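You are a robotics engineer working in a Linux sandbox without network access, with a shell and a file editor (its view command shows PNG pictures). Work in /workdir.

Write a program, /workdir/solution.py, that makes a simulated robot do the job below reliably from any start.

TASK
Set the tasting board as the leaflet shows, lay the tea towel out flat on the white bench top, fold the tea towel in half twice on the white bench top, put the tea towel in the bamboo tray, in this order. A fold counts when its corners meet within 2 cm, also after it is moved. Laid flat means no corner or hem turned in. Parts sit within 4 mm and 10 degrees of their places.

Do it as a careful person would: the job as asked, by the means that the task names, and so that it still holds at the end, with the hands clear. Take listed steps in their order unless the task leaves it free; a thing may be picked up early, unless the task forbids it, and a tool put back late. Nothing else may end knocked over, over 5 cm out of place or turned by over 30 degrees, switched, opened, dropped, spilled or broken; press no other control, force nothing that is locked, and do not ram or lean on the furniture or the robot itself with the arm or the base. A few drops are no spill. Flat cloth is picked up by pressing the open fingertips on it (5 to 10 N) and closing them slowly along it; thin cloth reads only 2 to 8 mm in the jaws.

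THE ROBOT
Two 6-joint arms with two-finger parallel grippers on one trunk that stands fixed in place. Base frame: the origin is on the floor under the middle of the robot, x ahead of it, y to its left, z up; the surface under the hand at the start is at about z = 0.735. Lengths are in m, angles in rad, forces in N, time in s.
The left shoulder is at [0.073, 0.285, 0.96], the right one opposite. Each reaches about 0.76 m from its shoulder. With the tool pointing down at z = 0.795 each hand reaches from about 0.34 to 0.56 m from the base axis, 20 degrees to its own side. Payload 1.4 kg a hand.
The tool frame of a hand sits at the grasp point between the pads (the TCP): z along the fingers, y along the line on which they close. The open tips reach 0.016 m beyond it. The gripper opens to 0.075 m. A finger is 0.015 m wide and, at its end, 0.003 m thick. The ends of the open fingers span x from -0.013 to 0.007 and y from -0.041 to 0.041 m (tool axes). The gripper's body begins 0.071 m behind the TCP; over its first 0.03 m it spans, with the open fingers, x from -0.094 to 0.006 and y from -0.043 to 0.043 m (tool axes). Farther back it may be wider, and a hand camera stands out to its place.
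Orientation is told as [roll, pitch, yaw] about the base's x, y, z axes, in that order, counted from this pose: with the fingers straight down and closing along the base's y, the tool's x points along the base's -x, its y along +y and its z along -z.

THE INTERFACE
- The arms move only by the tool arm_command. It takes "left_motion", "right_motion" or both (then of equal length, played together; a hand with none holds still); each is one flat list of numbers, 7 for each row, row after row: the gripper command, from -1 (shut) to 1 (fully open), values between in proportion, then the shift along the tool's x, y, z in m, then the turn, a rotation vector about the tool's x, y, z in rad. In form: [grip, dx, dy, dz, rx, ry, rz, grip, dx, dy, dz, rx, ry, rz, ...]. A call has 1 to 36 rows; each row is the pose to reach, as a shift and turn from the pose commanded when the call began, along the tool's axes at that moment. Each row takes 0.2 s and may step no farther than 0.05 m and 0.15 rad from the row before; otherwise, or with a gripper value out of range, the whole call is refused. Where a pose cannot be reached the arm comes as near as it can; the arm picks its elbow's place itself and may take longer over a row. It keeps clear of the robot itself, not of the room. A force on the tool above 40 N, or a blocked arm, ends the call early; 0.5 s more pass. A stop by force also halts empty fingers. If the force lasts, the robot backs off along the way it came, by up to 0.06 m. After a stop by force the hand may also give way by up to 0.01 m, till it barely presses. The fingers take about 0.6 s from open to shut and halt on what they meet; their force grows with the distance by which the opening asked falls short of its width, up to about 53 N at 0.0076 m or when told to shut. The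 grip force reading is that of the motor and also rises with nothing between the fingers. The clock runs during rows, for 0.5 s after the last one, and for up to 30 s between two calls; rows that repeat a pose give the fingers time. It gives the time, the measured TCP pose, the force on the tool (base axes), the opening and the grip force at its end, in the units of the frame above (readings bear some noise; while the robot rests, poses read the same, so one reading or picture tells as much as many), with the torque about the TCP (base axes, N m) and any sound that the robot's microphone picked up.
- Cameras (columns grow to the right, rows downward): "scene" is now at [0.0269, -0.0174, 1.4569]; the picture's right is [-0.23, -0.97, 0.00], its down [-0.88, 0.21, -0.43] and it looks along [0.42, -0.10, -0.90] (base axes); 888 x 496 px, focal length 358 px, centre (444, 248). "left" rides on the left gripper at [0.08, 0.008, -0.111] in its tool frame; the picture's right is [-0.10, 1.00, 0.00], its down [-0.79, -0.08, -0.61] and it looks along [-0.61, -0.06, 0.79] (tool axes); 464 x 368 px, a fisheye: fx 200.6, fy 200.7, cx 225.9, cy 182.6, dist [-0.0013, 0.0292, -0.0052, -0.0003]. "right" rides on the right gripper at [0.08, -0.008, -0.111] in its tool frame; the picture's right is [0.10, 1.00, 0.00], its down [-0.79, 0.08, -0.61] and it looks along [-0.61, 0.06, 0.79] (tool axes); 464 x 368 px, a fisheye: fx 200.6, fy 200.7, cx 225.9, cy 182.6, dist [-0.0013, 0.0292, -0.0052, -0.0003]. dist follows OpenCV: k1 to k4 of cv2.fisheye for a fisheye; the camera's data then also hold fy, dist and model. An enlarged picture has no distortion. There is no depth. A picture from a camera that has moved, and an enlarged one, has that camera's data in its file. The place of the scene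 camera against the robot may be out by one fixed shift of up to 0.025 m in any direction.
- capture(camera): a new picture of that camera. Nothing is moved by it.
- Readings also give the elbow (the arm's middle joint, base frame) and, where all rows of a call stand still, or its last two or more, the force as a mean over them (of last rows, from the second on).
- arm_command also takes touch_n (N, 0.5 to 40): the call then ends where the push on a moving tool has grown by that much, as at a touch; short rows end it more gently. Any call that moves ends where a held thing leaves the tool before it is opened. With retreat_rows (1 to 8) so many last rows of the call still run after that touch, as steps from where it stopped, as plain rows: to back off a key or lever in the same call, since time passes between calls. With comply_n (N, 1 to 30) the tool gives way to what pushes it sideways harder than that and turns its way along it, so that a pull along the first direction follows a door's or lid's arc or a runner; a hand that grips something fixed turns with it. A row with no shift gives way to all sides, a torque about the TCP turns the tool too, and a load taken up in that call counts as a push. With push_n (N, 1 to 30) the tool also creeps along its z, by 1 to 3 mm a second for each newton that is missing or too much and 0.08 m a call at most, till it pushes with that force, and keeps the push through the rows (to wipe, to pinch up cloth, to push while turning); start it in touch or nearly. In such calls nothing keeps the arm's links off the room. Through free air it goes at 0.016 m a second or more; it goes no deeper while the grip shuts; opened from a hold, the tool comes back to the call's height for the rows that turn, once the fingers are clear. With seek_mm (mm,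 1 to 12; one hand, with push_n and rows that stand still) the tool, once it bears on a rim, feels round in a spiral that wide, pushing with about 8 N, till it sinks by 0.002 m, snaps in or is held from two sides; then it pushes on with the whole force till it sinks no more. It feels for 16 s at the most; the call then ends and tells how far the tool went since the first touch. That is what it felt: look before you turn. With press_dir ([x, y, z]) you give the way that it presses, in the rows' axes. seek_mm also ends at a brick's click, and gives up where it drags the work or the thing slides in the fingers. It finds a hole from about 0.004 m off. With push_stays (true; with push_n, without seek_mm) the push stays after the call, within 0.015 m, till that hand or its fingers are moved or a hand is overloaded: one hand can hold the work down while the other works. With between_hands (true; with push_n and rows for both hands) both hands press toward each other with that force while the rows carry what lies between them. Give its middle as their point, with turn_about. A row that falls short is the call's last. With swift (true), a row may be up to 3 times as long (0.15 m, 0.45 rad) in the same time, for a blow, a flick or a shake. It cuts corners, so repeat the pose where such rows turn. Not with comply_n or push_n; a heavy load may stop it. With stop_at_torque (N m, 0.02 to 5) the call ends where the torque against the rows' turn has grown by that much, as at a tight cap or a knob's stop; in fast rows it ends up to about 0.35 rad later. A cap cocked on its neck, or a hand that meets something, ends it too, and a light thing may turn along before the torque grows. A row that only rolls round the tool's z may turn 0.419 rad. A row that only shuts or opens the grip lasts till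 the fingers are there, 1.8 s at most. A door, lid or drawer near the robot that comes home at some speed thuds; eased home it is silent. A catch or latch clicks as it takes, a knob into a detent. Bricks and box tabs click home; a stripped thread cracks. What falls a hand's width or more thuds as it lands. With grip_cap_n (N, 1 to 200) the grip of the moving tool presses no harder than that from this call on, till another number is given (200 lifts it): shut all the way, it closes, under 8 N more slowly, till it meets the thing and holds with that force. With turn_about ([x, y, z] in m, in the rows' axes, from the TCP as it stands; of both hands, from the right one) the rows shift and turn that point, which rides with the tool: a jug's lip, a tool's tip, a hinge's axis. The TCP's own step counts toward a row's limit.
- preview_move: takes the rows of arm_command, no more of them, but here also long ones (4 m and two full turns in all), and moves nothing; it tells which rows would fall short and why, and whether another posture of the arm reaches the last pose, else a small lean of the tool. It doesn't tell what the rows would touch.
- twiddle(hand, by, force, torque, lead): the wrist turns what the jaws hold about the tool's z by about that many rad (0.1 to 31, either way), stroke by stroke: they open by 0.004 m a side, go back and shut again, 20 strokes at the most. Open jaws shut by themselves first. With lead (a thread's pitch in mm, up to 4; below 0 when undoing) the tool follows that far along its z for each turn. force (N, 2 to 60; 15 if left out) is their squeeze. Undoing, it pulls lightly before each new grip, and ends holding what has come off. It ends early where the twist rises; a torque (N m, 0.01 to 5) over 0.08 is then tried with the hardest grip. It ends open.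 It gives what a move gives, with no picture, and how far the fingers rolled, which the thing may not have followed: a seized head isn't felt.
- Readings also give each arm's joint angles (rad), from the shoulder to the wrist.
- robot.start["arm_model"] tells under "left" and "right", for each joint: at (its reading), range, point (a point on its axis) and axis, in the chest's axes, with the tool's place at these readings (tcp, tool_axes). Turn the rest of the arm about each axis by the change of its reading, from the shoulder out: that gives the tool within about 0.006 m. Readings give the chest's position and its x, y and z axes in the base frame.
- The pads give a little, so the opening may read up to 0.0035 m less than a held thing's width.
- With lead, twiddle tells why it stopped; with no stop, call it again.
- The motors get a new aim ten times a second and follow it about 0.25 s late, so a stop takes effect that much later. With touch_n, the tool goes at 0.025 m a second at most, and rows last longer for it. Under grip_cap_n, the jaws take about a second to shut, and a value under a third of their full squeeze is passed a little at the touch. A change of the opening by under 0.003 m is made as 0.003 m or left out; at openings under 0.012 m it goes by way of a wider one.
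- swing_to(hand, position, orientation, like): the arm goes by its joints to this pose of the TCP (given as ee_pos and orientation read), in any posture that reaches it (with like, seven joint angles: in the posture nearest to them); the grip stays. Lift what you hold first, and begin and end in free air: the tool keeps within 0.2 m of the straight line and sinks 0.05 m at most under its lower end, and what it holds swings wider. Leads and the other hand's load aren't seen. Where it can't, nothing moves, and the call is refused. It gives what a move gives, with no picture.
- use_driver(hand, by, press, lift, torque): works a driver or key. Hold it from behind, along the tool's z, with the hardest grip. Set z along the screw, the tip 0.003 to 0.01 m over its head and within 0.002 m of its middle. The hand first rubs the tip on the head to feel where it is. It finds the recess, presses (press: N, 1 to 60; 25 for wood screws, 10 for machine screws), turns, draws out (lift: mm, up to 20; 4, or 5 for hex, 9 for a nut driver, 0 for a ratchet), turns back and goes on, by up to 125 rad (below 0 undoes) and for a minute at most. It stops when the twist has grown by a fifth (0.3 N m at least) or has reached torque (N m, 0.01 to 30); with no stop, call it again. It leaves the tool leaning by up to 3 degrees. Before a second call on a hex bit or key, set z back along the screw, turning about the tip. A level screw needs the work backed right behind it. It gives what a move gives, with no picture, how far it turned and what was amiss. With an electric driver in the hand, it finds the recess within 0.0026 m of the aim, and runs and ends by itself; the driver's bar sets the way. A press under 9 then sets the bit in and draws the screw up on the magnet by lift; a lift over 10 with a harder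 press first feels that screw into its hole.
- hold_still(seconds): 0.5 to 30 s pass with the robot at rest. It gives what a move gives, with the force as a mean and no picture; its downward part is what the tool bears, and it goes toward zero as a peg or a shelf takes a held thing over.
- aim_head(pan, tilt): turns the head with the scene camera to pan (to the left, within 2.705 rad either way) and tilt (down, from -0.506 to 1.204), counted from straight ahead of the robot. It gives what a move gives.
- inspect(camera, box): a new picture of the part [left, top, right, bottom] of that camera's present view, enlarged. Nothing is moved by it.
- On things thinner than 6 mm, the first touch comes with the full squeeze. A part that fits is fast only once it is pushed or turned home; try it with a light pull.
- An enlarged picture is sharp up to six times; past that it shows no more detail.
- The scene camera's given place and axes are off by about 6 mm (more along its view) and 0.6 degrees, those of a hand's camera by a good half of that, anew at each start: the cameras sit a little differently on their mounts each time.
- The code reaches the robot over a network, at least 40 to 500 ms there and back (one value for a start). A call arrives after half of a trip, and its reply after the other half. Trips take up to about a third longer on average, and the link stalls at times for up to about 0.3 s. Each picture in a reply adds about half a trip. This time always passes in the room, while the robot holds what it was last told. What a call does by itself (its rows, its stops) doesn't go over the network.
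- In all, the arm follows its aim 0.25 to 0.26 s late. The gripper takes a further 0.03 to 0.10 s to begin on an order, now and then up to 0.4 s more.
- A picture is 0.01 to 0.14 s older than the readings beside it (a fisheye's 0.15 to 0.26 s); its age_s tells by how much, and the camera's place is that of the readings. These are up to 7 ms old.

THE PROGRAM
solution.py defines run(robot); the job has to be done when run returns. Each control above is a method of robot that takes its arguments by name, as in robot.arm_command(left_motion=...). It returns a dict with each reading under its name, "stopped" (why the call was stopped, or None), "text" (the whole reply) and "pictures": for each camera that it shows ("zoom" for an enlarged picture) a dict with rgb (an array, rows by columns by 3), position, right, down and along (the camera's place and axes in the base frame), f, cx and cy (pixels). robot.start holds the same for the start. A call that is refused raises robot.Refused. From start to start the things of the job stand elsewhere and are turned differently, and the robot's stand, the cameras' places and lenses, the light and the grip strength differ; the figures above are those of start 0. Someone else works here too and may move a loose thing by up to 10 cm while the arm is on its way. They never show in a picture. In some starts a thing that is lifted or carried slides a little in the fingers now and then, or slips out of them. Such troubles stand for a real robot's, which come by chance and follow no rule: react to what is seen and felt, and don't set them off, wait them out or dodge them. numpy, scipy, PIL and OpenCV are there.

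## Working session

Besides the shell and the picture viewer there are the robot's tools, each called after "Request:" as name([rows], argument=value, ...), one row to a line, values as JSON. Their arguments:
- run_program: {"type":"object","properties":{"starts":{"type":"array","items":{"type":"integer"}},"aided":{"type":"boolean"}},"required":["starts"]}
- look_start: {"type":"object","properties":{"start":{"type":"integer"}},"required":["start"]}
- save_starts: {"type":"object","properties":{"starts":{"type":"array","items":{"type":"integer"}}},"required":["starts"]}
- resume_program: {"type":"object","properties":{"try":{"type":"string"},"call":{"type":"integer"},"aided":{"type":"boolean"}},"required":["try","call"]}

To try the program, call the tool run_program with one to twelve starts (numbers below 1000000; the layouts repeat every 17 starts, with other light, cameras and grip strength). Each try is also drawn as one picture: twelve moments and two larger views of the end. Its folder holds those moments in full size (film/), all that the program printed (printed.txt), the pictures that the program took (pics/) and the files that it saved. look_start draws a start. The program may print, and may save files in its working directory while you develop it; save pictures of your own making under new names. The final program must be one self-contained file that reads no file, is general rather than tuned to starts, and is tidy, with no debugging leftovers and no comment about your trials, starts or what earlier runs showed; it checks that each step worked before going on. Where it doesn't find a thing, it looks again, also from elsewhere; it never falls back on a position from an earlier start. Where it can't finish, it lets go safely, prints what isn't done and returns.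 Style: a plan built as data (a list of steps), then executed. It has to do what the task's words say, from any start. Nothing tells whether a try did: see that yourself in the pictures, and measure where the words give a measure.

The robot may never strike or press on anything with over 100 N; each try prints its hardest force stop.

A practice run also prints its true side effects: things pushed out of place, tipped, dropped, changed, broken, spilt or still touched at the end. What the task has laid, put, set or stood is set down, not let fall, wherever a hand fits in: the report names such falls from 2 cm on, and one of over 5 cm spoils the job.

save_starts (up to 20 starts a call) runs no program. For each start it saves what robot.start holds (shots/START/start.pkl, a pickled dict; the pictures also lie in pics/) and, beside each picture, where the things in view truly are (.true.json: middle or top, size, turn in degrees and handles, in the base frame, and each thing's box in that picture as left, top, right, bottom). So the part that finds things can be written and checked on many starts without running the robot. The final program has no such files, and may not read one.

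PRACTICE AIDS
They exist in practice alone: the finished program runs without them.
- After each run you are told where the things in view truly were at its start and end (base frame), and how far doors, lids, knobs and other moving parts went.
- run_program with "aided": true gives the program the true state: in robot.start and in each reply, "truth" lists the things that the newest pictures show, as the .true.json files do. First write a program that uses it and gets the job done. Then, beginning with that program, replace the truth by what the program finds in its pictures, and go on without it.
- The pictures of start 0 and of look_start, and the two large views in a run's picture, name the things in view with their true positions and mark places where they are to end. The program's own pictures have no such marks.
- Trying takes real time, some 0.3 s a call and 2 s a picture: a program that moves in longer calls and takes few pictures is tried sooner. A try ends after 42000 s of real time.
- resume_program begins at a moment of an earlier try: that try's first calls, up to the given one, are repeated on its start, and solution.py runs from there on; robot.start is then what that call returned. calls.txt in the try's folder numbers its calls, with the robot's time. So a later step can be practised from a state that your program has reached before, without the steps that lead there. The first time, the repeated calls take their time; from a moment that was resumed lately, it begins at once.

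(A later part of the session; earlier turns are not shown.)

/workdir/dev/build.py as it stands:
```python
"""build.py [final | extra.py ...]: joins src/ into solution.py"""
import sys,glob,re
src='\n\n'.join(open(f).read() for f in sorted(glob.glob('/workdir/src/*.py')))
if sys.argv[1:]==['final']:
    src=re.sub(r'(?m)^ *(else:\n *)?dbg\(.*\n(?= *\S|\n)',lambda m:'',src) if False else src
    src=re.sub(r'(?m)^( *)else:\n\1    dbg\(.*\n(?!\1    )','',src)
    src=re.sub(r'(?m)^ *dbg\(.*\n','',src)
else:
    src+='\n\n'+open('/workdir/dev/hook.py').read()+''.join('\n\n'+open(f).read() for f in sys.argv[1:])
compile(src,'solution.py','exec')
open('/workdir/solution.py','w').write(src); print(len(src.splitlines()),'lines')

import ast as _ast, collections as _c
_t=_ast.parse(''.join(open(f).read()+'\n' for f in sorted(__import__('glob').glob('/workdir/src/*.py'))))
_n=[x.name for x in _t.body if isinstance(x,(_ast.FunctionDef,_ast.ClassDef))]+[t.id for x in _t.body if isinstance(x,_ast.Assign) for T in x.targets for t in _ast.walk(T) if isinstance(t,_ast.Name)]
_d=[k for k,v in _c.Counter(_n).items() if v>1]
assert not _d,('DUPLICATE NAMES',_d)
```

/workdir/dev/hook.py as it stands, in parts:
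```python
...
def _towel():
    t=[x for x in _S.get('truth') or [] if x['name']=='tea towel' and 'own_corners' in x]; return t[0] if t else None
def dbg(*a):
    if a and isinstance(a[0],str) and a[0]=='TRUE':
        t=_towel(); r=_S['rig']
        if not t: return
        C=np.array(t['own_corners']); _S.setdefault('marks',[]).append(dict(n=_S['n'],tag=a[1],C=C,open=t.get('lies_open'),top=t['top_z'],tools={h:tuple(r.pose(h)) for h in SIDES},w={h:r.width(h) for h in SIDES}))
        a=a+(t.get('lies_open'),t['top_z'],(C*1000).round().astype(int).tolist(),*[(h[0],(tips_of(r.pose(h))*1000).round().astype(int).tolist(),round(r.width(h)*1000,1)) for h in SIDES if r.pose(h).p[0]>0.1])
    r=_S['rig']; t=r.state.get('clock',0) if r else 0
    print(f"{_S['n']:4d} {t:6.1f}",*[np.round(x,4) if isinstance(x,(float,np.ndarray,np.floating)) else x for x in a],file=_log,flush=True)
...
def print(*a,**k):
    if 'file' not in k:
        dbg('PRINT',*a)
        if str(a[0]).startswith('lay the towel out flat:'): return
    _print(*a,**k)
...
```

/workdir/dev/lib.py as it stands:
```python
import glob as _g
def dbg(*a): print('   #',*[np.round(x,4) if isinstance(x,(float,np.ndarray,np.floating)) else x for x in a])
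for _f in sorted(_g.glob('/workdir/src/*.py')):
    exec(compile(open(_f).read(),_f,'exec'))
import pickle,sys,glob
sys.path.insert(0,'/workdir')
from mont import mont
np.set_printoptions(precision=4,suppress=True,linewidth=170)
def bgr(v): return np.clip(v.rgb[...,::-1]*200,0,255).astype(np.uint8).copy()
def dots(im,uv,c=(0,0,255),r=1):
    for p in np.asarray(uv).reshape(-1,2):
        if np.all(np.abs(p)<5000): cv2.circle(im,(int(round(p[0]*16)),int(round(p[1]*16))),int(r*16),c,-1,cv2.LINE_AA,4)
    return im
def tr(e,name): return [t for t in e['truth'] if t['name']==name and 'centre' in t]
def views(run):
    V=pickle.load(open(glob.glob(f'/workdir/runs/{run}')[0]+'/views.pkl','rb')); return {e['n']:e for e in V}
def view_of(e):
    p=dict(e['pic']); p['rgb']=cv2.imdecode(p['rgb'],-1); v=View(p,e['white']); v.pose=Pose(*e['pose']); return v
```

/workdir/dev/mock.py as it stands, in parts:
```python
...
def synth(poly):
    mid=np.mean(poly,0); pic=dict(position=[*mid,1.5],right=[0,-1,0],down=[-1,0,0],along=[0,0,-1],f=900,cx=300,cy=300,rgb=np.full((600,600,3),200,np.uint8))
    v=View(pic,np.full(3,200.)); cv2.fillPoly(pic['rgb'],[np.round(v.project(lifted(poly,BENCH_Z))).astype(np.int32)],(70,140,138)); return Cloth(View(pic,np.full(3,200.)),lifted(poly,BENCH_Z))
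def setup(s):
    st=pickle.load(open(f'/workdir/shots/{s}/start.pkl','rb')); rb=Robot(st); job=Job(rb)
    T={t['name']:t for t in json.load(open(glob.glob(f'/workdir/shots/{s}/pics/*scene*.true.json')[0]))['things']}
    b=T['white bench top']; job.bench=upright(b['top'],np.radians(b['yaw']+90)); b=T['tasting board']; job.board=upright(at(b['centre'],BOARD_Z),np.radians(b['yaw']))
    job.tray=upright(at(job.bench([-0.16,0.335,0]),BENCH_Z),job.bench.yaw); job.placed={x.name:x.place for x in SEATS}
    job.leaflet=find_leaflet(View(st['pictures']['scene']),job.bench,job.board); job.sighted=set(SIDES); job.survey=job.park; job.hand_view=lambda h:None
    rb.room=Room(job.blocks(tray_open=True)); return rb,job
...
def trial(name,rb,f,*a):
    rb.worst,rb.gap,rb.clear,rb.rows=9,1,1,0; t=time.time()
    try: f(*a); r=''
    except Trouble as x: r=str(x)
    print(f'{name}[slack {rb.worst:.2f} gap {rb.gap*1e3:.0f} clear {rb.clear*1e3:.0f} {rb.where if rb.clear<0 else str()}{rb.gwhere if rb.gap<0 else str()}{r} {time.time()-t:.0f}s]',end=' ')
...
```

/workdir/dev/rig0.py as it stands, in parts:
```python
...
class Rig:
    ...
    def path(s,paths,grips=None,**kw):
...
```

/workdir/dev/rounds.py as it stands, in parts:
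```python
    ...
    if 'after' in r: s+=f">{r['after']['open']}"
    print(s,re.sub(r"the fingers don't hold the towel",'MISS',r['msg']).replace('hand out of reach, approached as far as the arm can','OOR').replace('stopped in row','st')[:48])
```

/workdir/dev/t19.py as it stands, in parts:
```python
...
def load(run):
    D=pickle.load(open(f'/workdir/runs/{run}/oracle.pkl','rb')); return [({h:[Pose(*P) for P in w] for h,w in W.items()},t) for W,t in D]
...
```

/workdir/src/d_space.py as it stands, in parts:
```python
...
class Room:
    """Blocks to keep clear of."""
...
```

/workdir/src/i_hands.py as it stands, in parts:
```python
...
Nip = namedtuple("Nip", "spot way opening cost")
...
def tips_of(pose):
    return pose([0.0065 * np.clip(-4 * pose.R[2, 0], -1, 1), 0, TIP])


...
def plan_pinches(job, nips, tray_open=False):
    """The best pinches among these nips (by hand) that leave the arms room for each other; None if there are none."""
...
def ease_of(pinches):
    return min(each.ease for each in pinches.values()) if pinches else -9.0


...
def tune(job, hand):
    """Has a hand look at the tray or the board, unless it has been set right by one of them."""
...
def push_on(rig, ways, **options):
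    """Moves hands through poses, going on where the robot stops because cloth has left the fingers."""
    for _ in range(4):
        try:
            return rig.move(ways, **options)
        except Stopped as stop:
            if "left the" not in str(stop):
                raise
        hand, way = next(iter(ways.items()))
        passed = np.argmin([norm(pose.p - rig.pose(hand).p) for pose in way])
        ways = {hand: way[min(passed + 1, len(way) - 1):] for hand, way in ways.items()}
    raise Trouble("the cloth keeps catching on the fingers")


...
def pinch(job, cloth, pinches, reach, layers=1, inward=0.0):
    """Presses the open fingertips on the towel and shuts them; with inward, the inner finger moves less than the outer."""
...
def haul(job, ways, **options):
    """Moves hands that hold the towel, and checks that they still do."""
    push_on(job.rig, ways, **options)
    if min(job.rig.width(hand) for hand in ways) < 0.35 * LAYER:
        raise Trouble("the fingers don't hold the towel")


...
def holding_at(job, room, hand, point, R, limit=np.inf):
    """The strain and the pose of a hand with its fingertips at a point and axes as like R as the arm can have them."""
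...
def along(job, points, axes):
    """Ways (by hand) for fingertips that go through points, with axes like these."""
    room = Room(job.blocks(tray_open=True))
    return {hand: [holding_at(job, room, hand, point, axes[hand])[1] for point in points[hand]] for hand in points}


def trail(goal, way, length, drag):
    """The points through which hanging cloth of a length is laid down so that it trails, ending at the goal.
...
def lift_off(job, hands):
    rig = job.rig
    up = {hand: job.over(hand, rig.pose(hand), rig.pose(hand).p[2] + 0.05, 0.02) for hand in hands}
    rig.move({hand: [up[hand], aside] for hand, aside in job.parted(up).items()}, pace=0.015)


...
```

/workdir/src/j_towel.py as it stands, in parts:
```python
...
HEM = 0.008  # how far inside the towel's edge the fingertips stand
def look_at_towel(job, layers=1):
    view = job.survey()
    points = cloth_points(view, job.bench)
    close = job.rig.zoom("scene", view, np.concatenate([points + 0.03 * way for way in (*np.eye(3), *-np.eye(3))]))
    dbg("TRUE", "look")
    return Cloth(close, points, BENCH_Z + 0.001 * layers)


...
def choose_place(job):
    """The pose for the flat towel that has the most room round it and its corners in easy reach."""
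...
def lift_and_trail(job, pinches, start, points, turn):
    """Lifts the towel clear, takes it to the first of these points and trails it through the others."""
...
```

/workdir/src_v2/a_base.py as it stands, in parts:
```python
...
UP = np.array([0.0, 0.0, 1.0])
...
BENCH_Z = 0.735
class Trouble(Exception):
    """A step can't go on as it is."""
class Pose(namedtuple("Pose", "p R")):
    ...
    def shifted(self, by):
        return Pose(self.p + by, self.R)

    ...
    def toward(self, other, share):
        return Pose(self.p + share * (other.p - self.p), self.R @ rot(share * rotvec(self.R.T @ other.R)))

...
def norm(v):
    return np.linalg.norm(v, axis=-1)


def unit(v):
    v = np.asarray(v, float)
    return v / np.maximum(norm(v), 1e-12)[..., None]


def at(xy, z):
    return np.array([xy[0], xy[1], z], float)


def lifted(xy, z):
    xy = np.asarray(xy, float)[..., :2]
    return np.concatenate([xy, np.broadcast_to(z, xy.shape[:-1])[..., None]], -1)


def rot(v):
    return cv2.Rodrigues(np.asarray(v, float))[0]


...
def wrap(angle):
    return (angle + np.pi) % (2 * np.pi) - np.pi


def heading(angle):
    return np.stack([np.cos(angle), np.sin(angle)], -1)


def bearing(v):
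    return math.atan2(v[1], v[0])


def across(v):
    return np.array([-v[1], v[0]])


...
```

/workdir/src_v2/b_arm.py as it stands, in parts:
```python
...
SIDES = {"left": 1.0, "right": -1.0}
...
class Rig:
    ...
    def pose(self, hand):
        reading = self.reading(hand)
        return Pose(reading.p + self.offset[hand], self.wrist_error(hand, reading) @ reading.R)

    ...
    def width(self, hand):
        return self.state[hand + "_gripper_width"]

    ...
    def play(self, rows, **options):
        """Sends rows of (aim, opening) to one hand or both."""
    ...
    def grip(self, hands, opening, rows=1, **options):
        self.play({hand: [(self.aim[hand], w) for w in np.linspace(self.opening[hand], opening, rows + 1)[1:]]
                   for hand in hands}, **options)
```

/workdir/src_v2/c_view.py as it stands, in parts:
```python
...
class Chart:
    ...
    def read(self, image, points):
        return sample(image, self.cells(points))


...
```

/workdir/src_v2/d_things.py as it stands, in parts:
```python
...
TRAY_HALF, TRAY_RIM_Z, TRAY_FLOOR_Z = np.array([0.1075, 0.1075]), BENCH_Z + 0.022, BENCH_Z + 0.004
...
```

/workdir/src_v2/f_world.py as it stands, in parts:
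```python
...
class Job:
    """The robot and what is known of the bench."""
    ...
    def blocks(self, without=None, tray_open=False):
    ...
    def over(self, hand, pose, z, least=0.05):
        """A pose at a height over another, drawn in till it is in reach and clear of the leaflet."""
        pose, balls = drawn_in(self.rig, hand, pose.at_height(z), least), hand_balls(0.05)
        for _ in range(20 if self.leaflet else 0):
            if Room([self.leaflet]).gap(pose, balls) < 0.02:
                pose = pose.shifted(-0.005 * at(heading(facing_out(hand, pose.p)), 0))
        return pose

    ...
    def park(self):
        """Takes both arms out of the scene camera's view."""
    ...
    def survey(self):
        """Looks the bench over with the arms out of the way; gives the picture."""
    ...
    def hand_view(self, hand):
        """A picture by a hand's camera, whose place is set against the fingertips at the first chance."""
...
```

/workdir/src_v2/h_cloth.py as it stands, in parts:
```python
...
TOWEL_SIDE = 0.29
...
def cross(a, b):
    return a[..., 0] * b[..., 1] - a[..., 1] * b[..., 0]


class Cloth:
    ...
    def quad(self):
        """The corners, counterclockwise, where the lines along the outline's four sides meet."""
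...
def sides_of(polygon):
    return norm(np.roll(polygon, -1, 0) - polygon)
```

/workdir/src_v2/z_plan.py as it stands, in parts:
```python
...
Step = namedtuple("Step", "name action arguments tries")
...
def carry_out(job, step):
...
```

```bash
cd /workdir/dev; cat > x4.py <<'E'
import os
RUN=int(os.path.basename(os.getcwd())[:3]) if os.path.basename(os.getcwd())[:3].isdigit() else 0
H=np.pi/2
V=dict(force=7.0,rows=12,aim=0.005,press=5.0,back=0.0,
  f1=dict(dir=np.pi,angle=0.0,opening=0.048,inset=0.008,tilt=0.7,rise=0.8,end=0.012,over=0.0,open=0.05,comb=0.07,up=0.01,force=7.0),
  f2=dict(dir=H,angle=0.0,opening=0.06,inset=0.008,tilt=0.7,rise=0.8,end=0.018,over=0.0,open=0.06,comb=0.08,up=0.01,force=7.0,share=0.4),
  tr=dict(angle=0.0,opening=0.06,inset=0.01,share=0.35,inward=0.0,high=0.11,drag=0.03,force=7.0,press=4.0))
exec(open('/workdir/dev/variants4.py').read())
def report(tag):
    t=_towel()
    if t:
        C=np.array(t['own_corners']); print(tag,t.get('lies_open'),t['top_z'],(np.sort(norm(C[:,None]-C)[np.triu_indices(4,1)])*1000).round().astype(int))
def pics(job,hands):
    for hand in hands: dbg('pic',hand,job.hand_view(hand) and 0)
def flap(quad,i,k,lateral,P):
    """nip at corner k (0/1) of edge i; target of the inner finger"""
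    a,b=quad[(i+k)%4],quad[(i+1-k)%4]; c,d=quad[(i+3-k)%4],quad[(i+2+k)%4]
    e,e2=unit(b-a),unit(d-c); n,n2=across(e)*(1-2*k),across(e2)*(2*k-1)
    s,t=lateral+P['opening']*math.sin(P['angle']),P['inset']+P['opening']*math.cos(P['angle'])
    outer,inner=a+lateral*e+P['inset']*n,a+s*e+t*n
    return Nip((outer+inner)/2,unit(outer-inner),P['opening'],0.0),c+s*e2+(t-P['over'])*n2
def edge_toward(quad,way):
    return int(np.argmax([across(unit(quad[(i+1)%4]-quad[i]))@way for i in range(4)]))
def carry_over(job,cloth,pinches,targets,layers,P):
    rig=job.rig; V['force']=P['force']
    pinch(job,cloth,pinches,0.2,layers,inward=1.0)
    starts={h:at(each.nip.spot-each.nip.way*each.nip.opening/2,BENCH_Z) for h,each in pinches.items()}
    u=at(unit(sum(targets[h]-starts[h][:2] for h in pinches)),0); axis=np.cross(UP,u)
    ways={h:[] for h in pinches}
    for k in range(1,9):
        th=np.pi*k/8; pts={}
        for h in pinches:
            span=at(targets[h],BENCH_Z)-starts[h]
            pts[h]=[starts[h]+span*(1-math.cos(th))/2+UP*(P['rise']*norm(span)/2*math.sin(th)+P['end']*k/8)]
        step=along(job,pts,{h:rot(axis*P['tilt']*k/8)@pinches[h].tool.R for h in pinches})
        ways={h:w+step[h] for h,w in ways.items()}
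    haul(job,{h:w[:4] for h,w in ways.items()},pace=0.015); dbg('TRUE','top'); pics(job,pinches)
    haul(job,{h:w[4:] for h,w in ways.items()},pace=0.012); dbg('TRUE','laid'); pics(job,pinches)
    dbg('target',*[(h,targets[h].round(3).tolist(),rig.pose(h).R[:,2].round(2).tolist()) for h in pinches])
    go={}
    for h in pinches:
        R=rig.pose(h).R; go[h]=R[:,1]*np.clip(R[2,1]/0.2,-1,1)*P['open']/2
    push_on(rig,{h:[rig.pose(h).shifted(go[h])] for h in pinches},opening=P['open'],pace=0.006)
    rig.grip(pinches,P['open'],rows=3); dbg('TRUE','opened'); pics(job,pinches)
    push_on(rig,{h:[job.over(h,rig.pose(h).shifted(P['comb']*u),rig.pose(h).p[2]+P['up'],0.02)] for h in pinches},pace=0.012)
    dbg('TRUE','combed'); pics(job,pinches)
    lift_off(job,pinches)
    job.folds.append(u[:2])
def classic1(job):
    P=V['f1']; cloth=look_at_towel(job); quad=cloth.quad(); i=edge_toward(quad,heading(P['dir']))
    both=[flap(quad,i,k,HEM,P) for k in (0,1)]
    pinches,hands=max(((plan_pinches(job,{h:[n] for h,(n,_) in zip(hands,both)}),hands) for hands in itertools.permutations(SIDES)),key=lambda o:ease_of(o[0]))
    if not pinches: raise Trouble('out of reach')
    job.folds=[]
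    carry_over(job,cloth,pinches,{h:t for h,(_,t) in zip(hands,both)},1,P)
    cloth=look_at_towel(job,2); dbg('FOLD1',sides_of(cloth.quad()))
def classic2(job):
    P=V['f2']; cloth=look_at_towel(job,2); quad=cloth.quad()
    way=across(job.folds[0]); way=way*np.sign(way@heading(P['dir'])); i=edge_toward(quad,way)
    k=int((quad[(i+1)%4]-quad[i])@job.folds[0]>0)
    nip,target=flap(quad,i,k,P['share']*TOWEL_SIDE/2,P)
    pinches=max((plan_pinches(job,{h:[nip]}) for h in SIDES),key=ease_of)
    if not pinches: raise Trouble('out of reach')
    carry_over(job,cloth,pinches,{h:target for h in pinches},2,P)
    cloth=look_at_towel(job,4); dbg('FOLD2',sides_of(cloth.quad()))
def to_tray(job):
    P=V['tr']; rig=job.rig; hand='left'; cloth=look_at_towel(job,4); quad=cloth.quad(); V['force']=P['force']
    i=edge_toward(quad,-job.folds[1]); k=int((quad[(i+1)%4]-quad[i])@job.folds[0]>0)
    nip,_=flap(quad,i,k,P['share']*TOWEL_SIDE/2,dict(P,over=0)); out=-across(unit(quad[(i+1)%4]-quad[i]))
    pinches=plan_pinches(job,{hand:[nip]})
    if not pinches: raise Trouble('out of reach')
    start=nip.spot-P['inward']*nip.opening/2*nip.way; inner=nip.spot-nip.opening/2*nip.way
    room,options=Room(job.blocks(tray_open=True)),[]
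    length=(inner-quad[(i+2)%4])@out
    for quarter in range(4):
        way=heading(job.tray.yaw+quarter*H); turn=wrap(bearing(way)-bearing(out)); spin=rot(UP*turn)
        goal=at(job.tray.p,TRAY_FLOOR_Z+0.008)+spin@at(inner-quad.mean(0),0)
        points=trail(goal,way,length,P['drag']); points[0][2]=max(points[0][2],BENCH_Z+P['high'])
        options.append((sum(holding_at(job,room,hand,p,spin@pinches[hand].tool.R)[0] for p in points[::5])+0.5*abs(turn),points,turn))
    _,points,turn=min(options,key=lambda o:o[0]); dbg('tray',np.degrees(turn),length)
    pinch(job,cloth,pinches,0.15,4,inward=P['inward'])
    held={hand:pinches[hand]._replace(nip=nip._replace(spot=start))}
    lift_and_trail(job,held,start,points,turn)
    push_on(rig,{hand:[rig.pose(hand).shifted(UP*(TRAY_FLOOR_Z+0.004-tips_of(rig.pose(hand))[2]))]},pace=0.005,force=-P['press']*UP)
    dbg('TRUE','down')
    sweep(rig,{hand:(rot(UP*turn)@at(nip.way,0))[:2]*nip.opening/2},nip.opening,8); dbg('TRUE','opened'); pics(job,pinches)
    lift_off(job,pinches); look_at_towel(job,4)
_sweep=sweep
def sweep(rig,shifts,opening,rows):
    ends={h:(rig.aim[h],rig.aim[h].shifted(at(s,0)),rig.opening[h]) for h,s in shifts.items()}; first=0
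    for _ in range(4):
        try:
            return rig.play({h:[(a.toward(b,s),w+s*(opening-w)) for s in np.arange(first+1,rows+1)/rows] for h,(a,b,w) in ends.items()})
        except Stopped as stop:
            if 'left the' not in str(stop): raise
        first=min(rows-1,max(first+1,int(rows*min(np.clip((rig.width(h)-w)/(opening-w),0,1) for h,(a,b,w) in ends.items()))))
def main(robot):
    job=Job(robot); dbg('V',RUN,V); print('run',RUN,VARIANT)
    job.survey()
    for hand in SIDES:
        for _ in range(2):
            with contextlib.suppress(Trouble): tune(job,hand)
    job.place=choose_place(job)
    for action in [globals()[n] for n in V.get('steps',('classic1','classic2','to_tray'))]:
        dbg('STEP',action.__name__)
        ok=carry_out(job,Step(action.__name__,action,(),2)); report(action.__name__)
        if not ok: break
E
cat > variants4.py <<'E'
VARIANTS={}
VARIANT=VARIANTS.get(RUN,{})
for _k,_x in VARIANT.items():
    if isinstance(_x,dict): V[_k].update(_x)
    else: V[_k]=_x
E
python3 build.py x4.py; cat mock.py | head -70
for p in "018_start198 1037.3" "018_start190 940.6"; do set -- $p; grep -n " $2 s" ../runs/$1/calls.txt | head -3; done; grep "TRUE look" ../runs/016_start184/dbg.txt | grep -E "^ *(662|692)"| cut -c1-40;  grep "TRUE look" ../runs/018_start194/dbg.txt | grep -E "^ *(461)"| cut -c1-40; grep "TRUE look" ../runs/016_start181/dbg.txt | grep -E "^ *(555|590)"| cut -c1-40
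```

```text
2448 lines
"""kinematic dry run of the towel steps on synthetic towels"""
import lib
from t16 import *
import json,time
exec(open('x2.py').read().split('def main')[0]); lib.V=V; V0=dict(V)
class Robot:
    class Refused(Exception): pass
    def __init__(s,st):
        s.start={k:v for k,v in st.items() if k!='pictures'}; s.st=dict(s.start); s.worst=9; s.rows=0; s.gap=1; s.room=None; s.clear=1
        s.P={h:Rig(s).reading(h) for h in SIDES}
    def preview_move(s,**k): return dict(text='')
    def arm_command(s,**k):
        rows={}
        for h in SIDES:
            if h+'_motion' not in k: continue
            R=np.reshape(k[h+'_motion'],(-1,7)); assert len(R)<=36; P0=s.P[h]; last=P0; rows[h]=[]
            for r in R:
                P=P0@Pose(r[1:4],rot(r[4:])); assert norm(P.p-last.p)<0.0501 and norm(rotvec(last.R.T@P.R))<0.1501; last=P; A=P; P=P.shifted(UP*max(BENCH_Z+0.001-tips_of(P)[2],0)); rows[h].append(P)
                s.worst=min(s.worst,slack(h,P),body_gap(h,A)/0.015); 
                if s.room:
                    g=s.room.gap(P,hand_balls(0.03))
                    if g<s.clear: s.clear=g; s.where=(h[0],P.p.round(2).tolist(),int(np.argmin([Room([b]).gap(P,hand_balls(0.03)) for b in s.room.blocks])),sys._getframe(2).f_back.f_back.f_code.co_name)
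            s.P[h]=A; s.st[h+'_ee_pos']=P.p; s.st[h+'_orientation']=Rotation.from_matrix(P.R@TOOL_DOWN).as_euler('xyz'); s.st[h+'_gripper_width']=max((r[0]+1)/2*.075,0.002)
            s.st[h+'_joint angles']=np.insert(joints_for(h,P),2,0)
        s.rows+=len(R)
        for i in range(0,len(R),2):
            g=arms_gap({h:rows[h][i] if h in rows else s.P[h] for h in SIDES},hand_balls(0.02))
            if g<s.gap: s.gap=g; s.gwhere=[f.name for f in __import__('traceback').extract_stack() if f.name not in('move','play','call','_c','arm_command','trial','<module>')][-3:]
        return dict(s.st,stopped=None,text='')
def synth(poly):
    mid=np.mean(poly,0); pic=dict(position=[*mid,1.5],right=[0,-1,0],down=[-1,0,0],along=[0,0,-1],f=900,cx=300,cy=300,rgb=np.full((600,600,3),200,np.uint8))
    v=View(pic,np.full(3,200.)); cv2.fillPoly(pic['rgb'],[np.round(v.project(lifted(poly,BENCH_Z))).astype(np.int32)],(70,140,138)); return Cloth(View(pic,np.full(3,200.)),lifted(poly,BENCH_Z))
def setup(s):
    st=pickle.load(open(f'/workdir/shots/{s}/start.pkl','rb')); rb=Robot(st); job=Job(rb)
    T={t['name']:t for t in json.load(open(glob.glob(f'/workdir/shots/{s}/pics/*scene*.true.json')[0]))['things']}
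    b=T['white bench top']; job.bench=upright(b['top'],np.radians(b['yaw']+90)); b=T['tasting board']; job.board=upright(at(b['centre'],BOARD_Z),np.radians(b['yaw']))
    job.tray=upright(at(job.bench([-0.16,0.335,0]),BENCH_Z),job.bench.yaw); job.placed={x.name:x.place for x in SEATS}
    job.leaflet=find_leaflet(View(st['pictures']['scene']),job.bench,job.board); job.sighted=set(SIDES); job.survey=job.park; job.hand_view=lambda h:None
    rb.room=Room(job.blocks(tray_open=True)); return rb,job
lib.sight_cloth=lambda *a:None
def trial(name,rb,f,*a):
    rb.worst,rb.gap,rb.clear,rb.rows=9,1,1,0; t=time.time()
    try: f(*a); r=''
    except Trouble as x: r=str(x)
    print(f'{name}[slack {rb.worst:.2f} gap {rb.gap*1e3:.0f} clear {rb.clear*1e3:.0f} {rb.where if rb.clear<0 else str()}{rb.gwhere if rb.gap<0 else str()}{r} {time.time()-t:.0f}s]',end=' ')
if __name__=='__main__':
    lib.dbg=lambda *a:None
    W=views('010_start2'); heap=cloth_of(view_of(W[292]))
    for s in [int(a) for a in sys.argv[1:]]:
        V.clear(); V.update(V0); V.update(VARIANTS.get(s,{})); rb,job=setup(s%17); job.park(); job.place=P=choose_place(job); print(s,P.p[:2],round(P.yaw,1),end=' ')
        h=TOWEL_SIDE/2; rect=lambda x0,x1,y0,y1:P(lifted([[x0,y0],[x1,y0],[x1,y1],[x0,y1]],0))[:,:2]
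        def lay(c): job.park(); hang_and_lay(job,c,choose_corners(job,c,0))
        if s%17!=8: trial('heap',rb,lay,heap)
        trial('far',rb,lay,synth(P(lifted([[-.1,-.12],[.11,-.15],[.16,.135],[-.13,.17],[-.13,0]],0))[:,:2]))
        L={}; pl=plan_lay
        def spy(*a): L['p']=pl(*a); return L['p']
        lib.plan_lay=spy
        def laid(w): g,t,way=L['p']; g=g+way*V['fold_opening']/2; u=across(way[:2]); return synth(np.array([g[:2]-b*way[:2]+e*w*u for b,e in ((0,-1),(0,1),(h,1),(h,-1))]))
        def seq(*cs):
            it=iter(cs); lib.look_at_towel=lambda job,l=1:(job.park(),next(it)())[1]
        seq(lambda:synth(rect(-h,h,-h,h)),lambda:laid(h)); trial('f1',rb,fold_once,job)
        if job.folds: print((L['p'][0][:2]).round(2),round(np.degrees(L['p'][1])),end=' '); c=laid(h); seq(lambda:c,lambda:laid(h/2)); trial('f2',rb,fold_again,job)
        if len(job.folds)==2: print((L['p'][0][:2]).round(2),round(np.degrees(L['p'][1])),end=' '); c=laid(h/2); seq(lambda:c,lambda:c); trial('tray',rb,put_in_tray,job)
        lib.plan_lay=pl; print()
677:677 1037.3 s arm_command
642:642 940.6 s arm_command
 662  945.6 TRUE look 0.97 0.748 [[278, 
 692  998.0 TRUE look 0.98 0.745 [[275, 
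 461  559.5 TRUE look 0.97 0.745 [[281, 
 555  694.5 TRUE look 0.97 0.748 [[321, 
 590  749.4 TRUE look 0.97 0.745 [[317, 
```

```bash
cd /workdir/dev; cat > mock4.py <<'E'
import mock,lib,sys
from mock import *
lib.dbg=lambda *a:None; lib._towel=lambda:None
src=open('x4.py').read(); exec(src,lib.__dict__)
for s in [int(a) for a in sys.argv[2:]]:
  for run in [int(a) for a in sys.argv[1].split(',')]:
    exec(src.replace("RUN=int(",f"RUN={run} or int("),lib.__dict__)
    rb,job=setup(s%17); job.park(); job.place=P=choose_place(job); print(s,run,P.p[:2],round(P.yaw,1),end=' ')
    h=TOWEL_SIDE/2; rect=lambda x0,x1,y0,y1:synth(P(lifted([[x0,y0],[x1,y0],[x1,y1],[x0,y1]],0))[:,:2])
    def seq(*cs):
        it=iter(cs); lib.look_at_towel=lambda job,l=1:(job.park(),next(it))[1]
    def half(b,u):
        u=P.R[:2,:2].T@u; b=list(b); k=2*int(abs(u[1])>abs(u[0])); m=(b[k]+b[k+1])/2; b[k+int(u[k//2]<0)]=m; return b
    b=[-h,h,-h,h]; c=rect(*b); seq(c,c); trial('f1',rb,lib.classic1,job)
    if job.folds: b=half(b,job.folds[0]); c=rect(*b); seq(c,c); trial('f2',rb,lib.classic2,job)
    if len(job.folds)==2: b=half(b,job.folds[1]); c=rect(*b); seq(c,c); trial('tray',rb,lib.to_tray,job)
    print()
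E
python3 mock4.py 1 3 11 14 7; for p in "016_start184 998.0" "018_start194 559.5" "016_start181 694.5"; do set -- $p; grep -n " $2 s" ../runs/$1/calls.txt | head -1; done
```

```text
3 1 [0.44  0.055] 0.0 f1[slack 0.25 gap 42 clear 13  0s] f2[slack 0.01 gap 220 clear 26  0s] tray[slack 1.19 gap 472 clear 31  0s] 
11 1 [0.45  0.025] 0.0 f1[slack -0.05 gap 41 clear 12  0s] f2[slack 0.09 gap 236 clear 43  0s] tray[slack 1.19 gap 460 clear 32  0s] 
14 1 [0.41  0.085] 0.0 f1[slack 9.00 gap 1000 clear 1000 out of reach 0s] 
7 1 [ 0.42 -0.05] 0.0 f1[slack 0.32 gap 11 clear 21  0s] f2[slack 0.06 gap 270 clear 28  0s] tray[slack 1.19 gap 405 clear 34  0s] 
705:705 998.0 s arm_command
470:470 559.5 s arm_command
556:556 694.5 s arm_command
```

```bash
cd /workdir/dev; sed -i 's/^VARIANTS={}/VARIANTS={20:dict(f1=dict(tilt=0.3),f2=dict(tilt=0.3))}/' variants4.py; python3 build.py x4.py
```

```text
2448 lines
```

Request:
resume_program(try="018_start198", call=677, aided=true)

```text
start 198: the program ran to its end; ended at 1268 s after 148 calls; force stops 0; side effects: none; picture: runs/019_start198/film.png
truly, at the start (base frame, m): tasting board middle [0.561, -0.282, 0.743], turned 75.0 degrees; clay teapot middle [0.396, -0.295, 0.759], turned -88.0 degrees; teapot lid middle [0.477, -0.469, 0.748], turned -117.0 degrees; tasting cup middle [0.311, -0.306, 0.752], turned 6.0 degrees; tasting cup middle [0.36, -0.142, 0.752], turned 50.0 degrees; tasting cup middle [0.314, -0.404, 0.752], turned 152.0 degrees; tea towel middle [0.496, 0.007, 0.751], its own corners [[0.495, 0.127, 0.736], [0.472, 0.019, 0.736], [0.547, -0.096, 0.736], [0.538, 0.072, 0.736]], 30% lying open; white bench top top [0.62, -0.01, 0.735], turned -90.0 degrees; bamboo tray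 top [0.46, 0.325, 0.739], turned -90.0 degrees; bamboo tray middle [0.46, 0.325, 0.746], turned -90.0 degrees; dosing cup middle [0.47, -0.85, 0.754], turned -90.0 degrees; dosing cup middle [0.54, -0.86, 0.754], turned -90.0 degrees
truly, at the end (base frame, m): tasting board middle [0.561, -0.282, 0.743], turned 75.0 degrees; clay teapot middle [0.526, -0.273, 0.769], turned 75.0 degrees; teapot lid middle [0.525, -0.274, 0.799], turned -52.0 degrees; tasting cup middle [0.618, -0.23, 0.762], turned 156.0 degrees; tasting cup middle [0.601, -0.294, 0.762], turned 44.0 degrees; tasting cup middle [0.583, -0.357, 0.762], turned -173.0 degrees; tea towel middle [0.463, 0.28, 0.754], its own corners [[0.417, 0.391, 0.771], [0.441, 0.16, 0.736], [0.415, 0.206, 0.736], [0.458, 0.374, 0.754]], 27% lying open; white bench top top [0.62, -0.01, 0.735], turned -90.0 degrees; bamboo tray top [0.46, 0.325, 0.739], turned -90.0 degrees
run 19 {}
classic1 0.49 0.756 [ 49  59 288 292 294 296]
classic2 0.32 0.777 [ 60  89  90 139 219 220]
to_tray 0.27 0.783 [ 48  53 174 188 215 235]
real 1505 clock 1263.9 calls 148
```

Request:
resume_program(try="016_start184", call=705, aided=true)

```text
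start 184: the program ran to its end; ended at 1209 s after 139 calls; force stops 1, the hardest at 43 N; side effects: none; picture: runs/020_start184/film.png
truly, at the start (base frame, m): tasting board middle [0.514, -0.411, 0.743], turned -87.0 degrees; clay teapot middle [0.366, -0.133, 0.759], turned 106.0 degrees; teapot lid middle [0.382, -0.469, 0.748], turned -164.0 degrees; tasting cup middle [0.366, -0.242, 0.752], turned -98.0 degrees; tasting cup middle [0.279, -0.293, 0.752], turned 46.0 degrees; tasting cup middle [0.383, -0.358, 0.752], turned 170.0 degrees; tea towel middle [0.512, -0.002, 0.751], its own corners [[0.503, 0.116, 0.736], [0.467, 0.011, 0.736], [0.57, -0.088, 0.736], [0.57, 0.045, 0.736]], 29% lying open; white bench top top [0.57, -0.01, 0.735], turned -90.0 degrees; bamboo tray top [0.41, 0.325, 0.739], turned -90.0 degrees; bamboo tray middle [0.41, 0.325, 0.746], turned -90.0 degrees
truly, at the end (base frame, m): tasting board middle [0.514, -0.411, 0.743], turned -87.0 degrees; clay teapot middle [0.55, -0.41, 0.769], turned -87.0 degrees; teapot lid middle [0.55, -0.407, 0.799], turned 59.0 degrees; tasting cup middle [0.476, -0.413, 0.762], turned 124.0 degrees; tasting cup middle [0.478, -0.481, 0.762], turned 8.0 degrees; tasting cup middle [0.47, -0.345, 0.762], turned 142.0 degrees; tea towel middle [0.411, 0.305, 0.751], its own corners [[0.382, 0.246, 0.741], [0.425, 0.399, 0.746], [0.46, 0.364, 0.759], [0.341, 0.169, 0.749]], 35% lying open; white bench top top [0.57, -0.01, 0.735], turned -90.0 degrees; bamboo tray top [0.41, 0.35, 0.739], turned -89.0 degrees
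run 20 {'f1': {'tilt': 0.3}, 'f2': {'tilt': 0.3}}
classic1 0.41 0.77 [ 44  67 279 285 286 301]
classic2 0.33 0.788 [ 68  77 105 198 276 285]
to_tray 0.35 0.787 [ 51  88 143 159 229 245]
real 1284 clock 1205.5 calls 139
```

```bash
ls -la --time-style=full-iso /workdir/runs | tail -3
```

```text
drwxr-xr-x  4 agent agent 4096 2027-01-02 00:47:37.236212313 +0000 018_start202
drwxr-xr-x  4 agent agent 4096 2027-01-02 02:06:13.736384697 +0000 019_start198
drwxr-xr-x  4 agent agent 4096 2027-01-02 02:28:39.492433884 +0000 020_start184
```

```bash
cd /workdir/dev; grep -E "TRUE|STEP|target|STOP|PRINT" ../runs/019_start198/dbg.txt | cut -c1-220 | head -32; grep -E "TRUE|STEP|target|STOP|PRINT" ../runs/020_start184/dbg.txt | cut -c1-220 | head -14; grep " pic " ../runs/019_start198/dbg.txt | awk '{printf "%s%s ",$1,substr($4,1,1)}'; echo;  grep " pic " ../runs/020*/dbg.txt | awk '{printf "%s%s ",$1,substr($4,1,1)}'; cat show.py; ls -l --time-style=full-iso ../runs/019_start198/pics | sed -n '2p;$p'
```

```text
   0    0.0 PRINT run 19 {}
  13 1057.0 STEP classic1
  20 1063.3 TRUE look 0.98 0.748 [[597, -120, 736], [311, -110, 736], [315, 183, 737], [599, 165, 736]]
  37 1095.6 TRUE pressed 0.98 0.747 [[599, -117, 735], [310, -110, 736], [314, 183, 737], [601, 166, 738]] ('l', [580, 151, 736], 48.4) ('r', [570, -113, 736], 47.8)
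  39 1100.8 TRUE shut 0.91 0.751 [[575, -116, 736], [320, -107, 736], [322, 186, 737], [568, 164, 736]] ('l', [570, 149, 732], 2.3) ('r', [561, -110, 736], 2.1)
  40 1102.3 TRUE lifted 0.91 0.758 [[564, -117, 736], [316, -104, 736], [320, 186, 736], [564, 164, 746]] ('l', [569, 150, 745], 2.3) ('r', [553, -111, 743], 2.1)
  41 1105.7 TRUE top 0.57 0.829 [[462, -116, 797], [313, -103, 736], [319, 187, 736], [466, 173, 823]] ('l', [459, 166, 814], 2.3) ('r', [451, -112, 809], 2.1)
  46 1113.2 TRUE laid 0.49 0.767 [[375, -111, 743], [320, -103, 736], [317, 186, 736], [371, 177, 762]] ('l', [366, 172, 747], 2.3) ('r', [359, -107, 744], 2.1)
  50 1116.5 target ('right', [0.366, -0.108], [0.51, 0.56, -0.65]) ('left', [0.369, 0.171], [0.5, -0.62, -0.6])
  52 1120.5 TRUE opened 0.49 0.758 [[372, -102, 747], [319, -102, 736], [313, 186, 738], [371, 187, 748]] ('l', [393, 177, 768], 49.9) ('r', [376, -110, 756], 50.2)
  57 1126.3 TRUE combed 0.49 0.756 [[367, -105, 745], [319, -102, 736], [313, 186, 738], [371, 187, 748]] ('l', [345, 177, 780], 49.9) ('r', [332, -86, 762], 50.2)
  69 1139.5 TRUE look 0.49 0.756 [[367, -105, 745], [319, -102, 736], [313, 186, 738], [371, 187, 748]]
  69 1139.5 PRINT classic1 0.49 0.756 [ 49  59 288 292 294 296]
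  69 1139.5 STEP classic2
  75 1139.5 TRUE look 0.49 0.756 [[367, -105, 745], [319, -102, 736], [313, 186, 738], [371, 187, 748]]
  85 1164.5 TRUE pressed 0.49 0.756 [[362, -107, 743], [314, -103, 736], [313, 186, 738], [372, 186, 747]] ('r', [380, -73, 737], 59.0)
  87 1169.7 TRUE shut 0.43 0.762 [[366, -75, 738], [316, -84, 736], [311, 175, 739], [369, 174, 747]] ('r', [379, -55, 737], 8.8)
  88 1171.0 TRUE lifted 0.44 0.764 [[360, -85, 745], [312, -85, 736], [311, 176, 739], [369, 175, 747]] ('r', [376, -58, 745], 8.8)
  89 1174.0 TRUE top 0.36 0.829 [[361, 13, 801], [316, -53, 736], [311, 178, 739], [369, 176, 747]] ('r', [372, 36, 801], 8.8)
  92 1179.1 TRUE laid 0.31 0.788 [[346, 90, 762], [310, -12, 775], [311, 181, 739], [369, 178, 748]] ('r', [365, 116, 747], 8.6)
  94 1180.5 target ('right', [0.371, 0.119], [0.41, -0.15, -0.9])
  96 1183.8 TRUE opened 0.32 0.784 [[332, 71, 760], [324, -34, 772], [309, 179, 738], [366, 177, 752]] ('r', [360, 102, 742], 59.3)
  99 1187.7 TRUE combed 0.32 0.777 [[303, 129, 773], [320, -19, 771], [293, 196, 738], [351, 198, 751]] ('r', [331, 147, 744], 59.3)
 109 1199.7 TRUE look 0.32 0.777 [[316, 120, 777], [320, -19, 771], [293, 196, 737], [352, 198, 749]]
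 109 1199.7 PRINT classic2 0.32 0.777 [ 60  89  90 139 219 220]
 109 1199.7 STEP to_tray
 115 1199.7 TRUE look 0.32 0.777 [[316, 120, 777], [320, -19, 771], [293, 196, 737], [352, 198, 749]]
 125 1224.3 TRUE pressed 0.31 0.778 [[337, 112, 766], [318, -18, 771], [294, 196, 737], [354, 199, 739]] ('l', [347, 159, 740], 58.8)
 127 1234.5 TRUE shut 0.29 0.778 [[333, 135, 773], [313, -7, 771], [294, 201, 742], [354, 164, 738]] ('l', [347, 151, 739], 3.9)
 128 1235.8 TRUE lifted 0.3 0.783 [[331, 132, 783], [315, -9, 770], [290, 205, 738], [352, 165, 748]] ('l', [347, 152, 753], 3.9)
 129 1239.1 TRUE hung 0.16 0.964 [[330, 135, 964], [297, 91, 736], [324, 254, 752], [351, 173, 934]] ('l', [345, 159, 939], 3.9)
 134 1249.1 TRUE laid 0.24 0.787 [[432, 346, 787], [433, 160, 736], [415, 217, 736], [457, 377, 751]] ('l', [450, 361, 756], 3.9)
   0    0.0 PRINT run 20 {'f1': {'tilt': 0.3}, 'f2': {'tilt': 0.3}}
  13 1016.2 STEP classic1
  20 1021.6 TRUE look 0.98 0.745 [[275, 143, 736], [559, 142, 736], [572, -138, 736], [285, -143, 736]]
  34 1049.6 TRUE pressed 0.96 0.744 [[283, 147, 736], [569, 143, 737], [574, -138, 736], [286, -139, 736]] ('l', [523, 120, 736], 47.9) ('r', [529, -152, 736], 46.0)
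  36 1054.6 TRUE shut 0.9 0.755 [[297, 151, 736], [547, 149, 738], [534, -142, 746], [301, -136, 736]] ('l', [519, 118, 736], 8.7) ('r', [519, -150, 736], 2.3)
  37 1056.6 TRUE lifted 0.86 0.773 [[297, 151, 736], [538, 148, 736], [538, -142, 758], [301, -136, 736]] ('l', [518, 121, 747], 2.7) ('r', [519, -150, 758], 2.3)
  38 1059.7 TRUE top 0.5 0.832 [[298, 151, 736], [426, 144, 788], [430, -144, 821], [301, -136, 736]] ('l', [410, 120, 809], 2.7) ('r', [413, -157, 817], 2.3)
  43 1066.7 TRUE laid 0.41 0.766 [[279, 148, 736], [341, 144, 741], [339, -146, 759], [299, -137, 736]] ('l', [321, 121, 744], 2.7) ('r', [323, -161, 750], 2.3)
  47 1069.8 target ('right', [0.328, -0.159], [0.27, 0.37, -0.89]) ('left', [0.324, 0.119], [0.28, -0.24, -0.93])
  49 1073.7 TRUE opened 0.41 0.774 [[281, 148, 736], [347, 138, 744], [343, -147, 742], [300, -137, 736]] ('l', [344, 123, 749], 50.5) ('r', [346, -161, 763], 49.8)
  54 1079.5 TRUE combed 0.41 0.77 [[281, 148, 736], [347, 138, 744], [341, -147, 743], [299, -137, 736]] ('l', [270, 124, 758], 50.5) ('r', [274, -165, 778], 49.8)
  66 1092.8 TRUE look 0.41 0.77 [[281, 148, 736], [347, 138, 744], [341, -147, 743], [299, -137, 736]]
  66 1092.8 PRINT classic1 0.41 0.77 [ 44  67 279 285 286 301]
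  66 1092.8 STEP classic2
43r 45l 48r 50l 54r 56l 59r 61l 91r 94r 98r 101r 1310 1360 140l 
40r 42l 45r 47l 51r 53l 56r 58l 85r 88r 92r 95r 1220 1270 131l from lib import *
# show.py cols scale run:n,n,n run:n ...
ims=[]
for a in sys.argv[3:]:
    run,ns=a.split(':'); V=views(run)
    for n in ns.split(','):
        k=min(V,key=lambda k:abs(k-int(n))); e=V[k]; v=view_of(e); im=np.clip(v.rgb[...,::-1]*230,0,255).astype(np.uint8).copy()
        t=[x for x in e['truth'] or [] if x['name']=='tea towel' and 'own_corners' in x]
        if t:
            for i,p in enumerate(v.project(t[0]['own_corners'])):
                if np.abs(p).max()<3000: cv2.putText(im,str(i),(int(p[0])-4,int(p[1])+4),0,.45,(0,0,255),1)
        s=464/im.shape[1]; s=min(s,368/im.shape[0]); im=cv2.resize(im,None,fx=s,fy=s,interpolation=cv2.INTER_AREA)
        cv2.putText(im,f"{run[-7:]} {k} {e['cam']}",(3,14),0,.55,(0,0,255),1); ims.append(im)
mont(ims,'../pics/a.png',int(sys.argv[1]),float(sys.argv[2]))
-rw-r--r-- 1 agent agent    195 1970-01-01 00:00:00.000000000 +0000 737_scene.json
-rw-r--r-- 1 agent agent 521362 1970-01-01 00:00:00.000000000 +0000 885_zoom.png
```

```bash
cd /workdir/dev; python3 show.py 5 0.85 019_start198:45,50,56,61,69,43,48,54,59,109 020_start184:40,45,51,56,66
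```

```text
(no output)
```

View /workdir/pics/a.png

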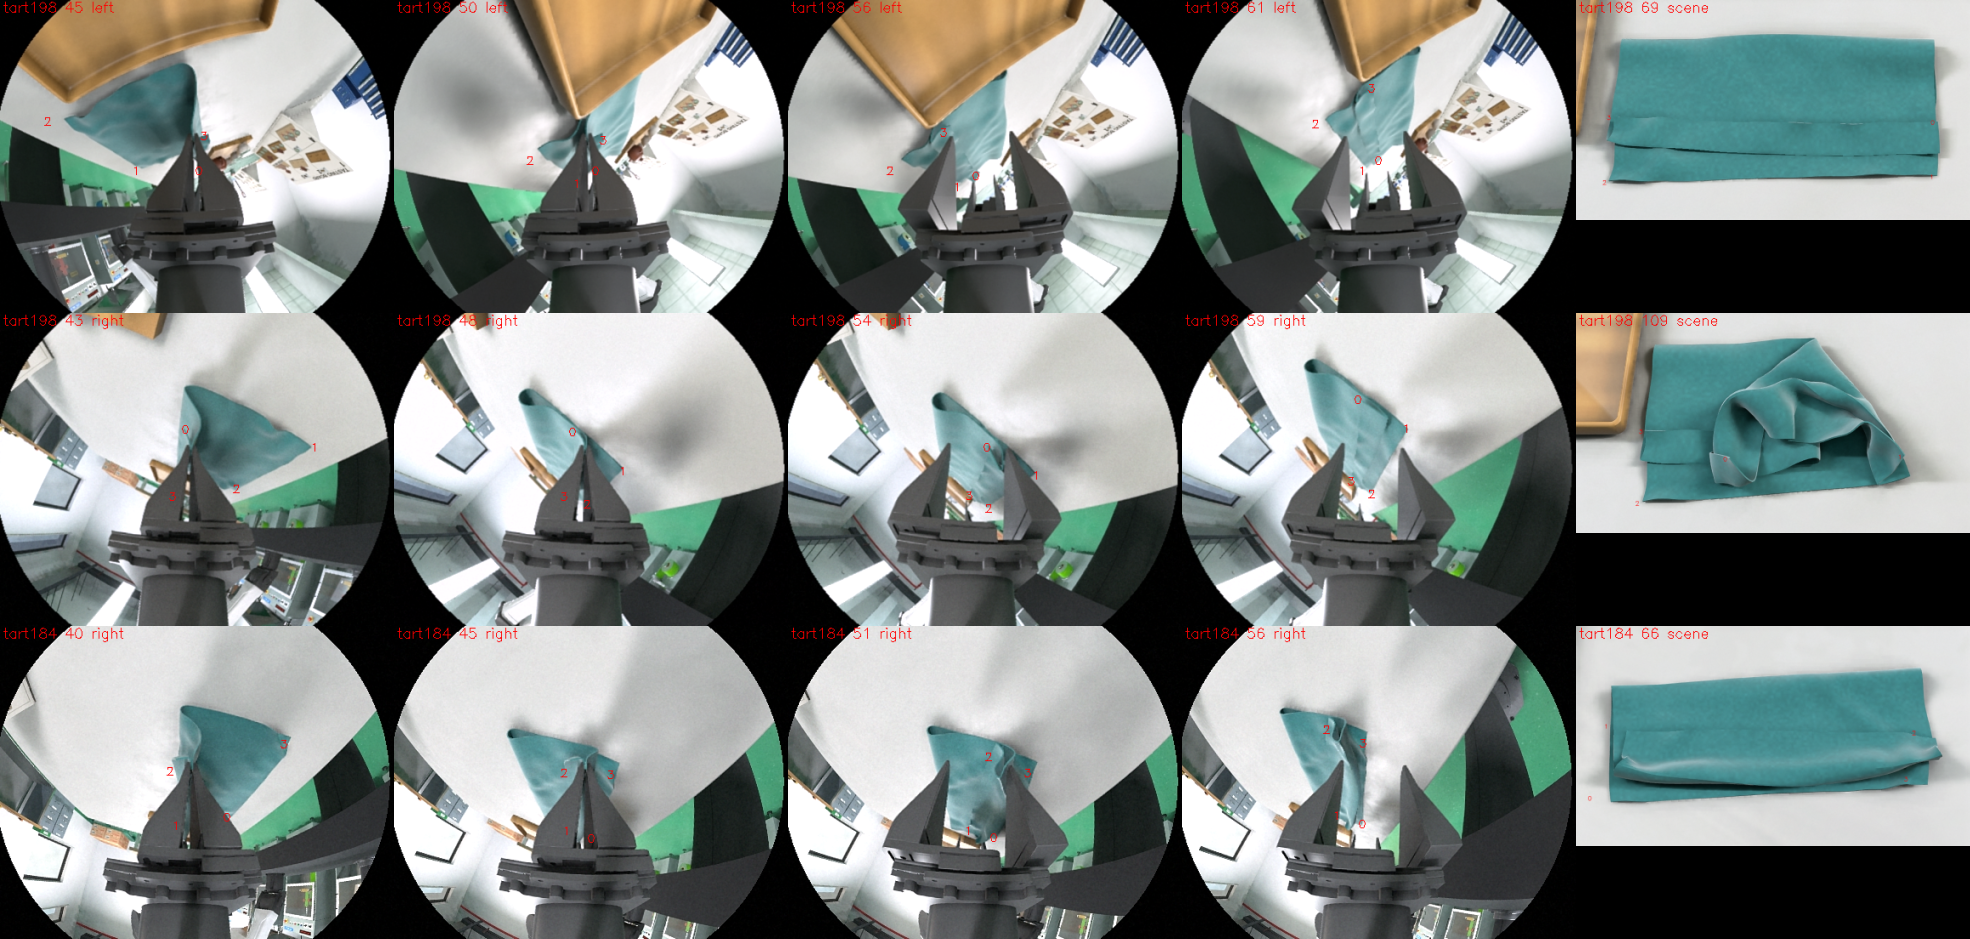

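```bash
cd /workdir/dev
python3 - <<'E'
import pickle,glob,numpy as np
S=[];seen=set()
for f in glob.glob('/workdir/runs/01[4-8]_*/marks.pkl'):
    for m in pickle.load(open(f,'rb')):
        if m['tag']=='look' and m['open'] and m['open']>0.82:
            C=m['C']; k=tuple((C*200).round().ravel())
            if k in seen: continue
            seen.add(k); S+=[(np.linalg.norm(C[i]-C[(i+1)%4]),m['open'],max(C[i][2],C[(i+1)%4][2])) for i in range(4)]
S=np.array(S); h,e=np.histogram(S[:,0]*1000,np.arange(170,304,4))
print(len(S)//4,' '.join(f'{a:.0f}:{b}' for a,b in zip(e,h)))
print(np.sort(S[S[:,1]>=0.97,0]*1000).round())
E
grep "TRUE look" ../runs/018_start198/dbg.txt | awk '$5>0.85{printf "%s:%s ",$1,$5}'; echo; grep "TRUE look" ../runs/018_start190/dbg.txt | awk '$5>0.85{printf "%s:%s ",$1,$5}'; echo;  grep "TRUE look" ../runs/016_start184/dbg.txt | awk '$5>0.85{printf "%s:%s ",$1,$5}'
```

```text
87 170:3 174:2 178:1 182:3 186:3 190:1 194:2 198:2 202:0 206:0 210:1 214:3 218:5 222:5 226:7 230:11 234:3 238:7 242:7 246:9 250:6 254:8 258:14 262:14 266:17 270:25 274:26 278:30 282:51 286:43 290:30 294:3 298:0
[260. 270. 271. 274. 275. 275. 275. 276. 276. 277. 277. 279. 279. 280.
 280. 280. 280. 281. 281. 282. 282. 283. 283. 283. 284. 284. 284. 285.
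 285. 285. 285. 285. 286. 286. 286. 286. 287. 289. 290. 290. 290. 291.
 292. 293. 293. 293. 293. 294.]
481:0.93 508:0.95 643:0.92 670:0.98 673:0.98 
394:0.94 425:0.96 456:0.96 481:0.96 511:0.98 541:0.93 568:0.92 595:0.97 622:0.98 625:0.98 
662:0.97 692:0.98 695:0.98 723:0.97 
```

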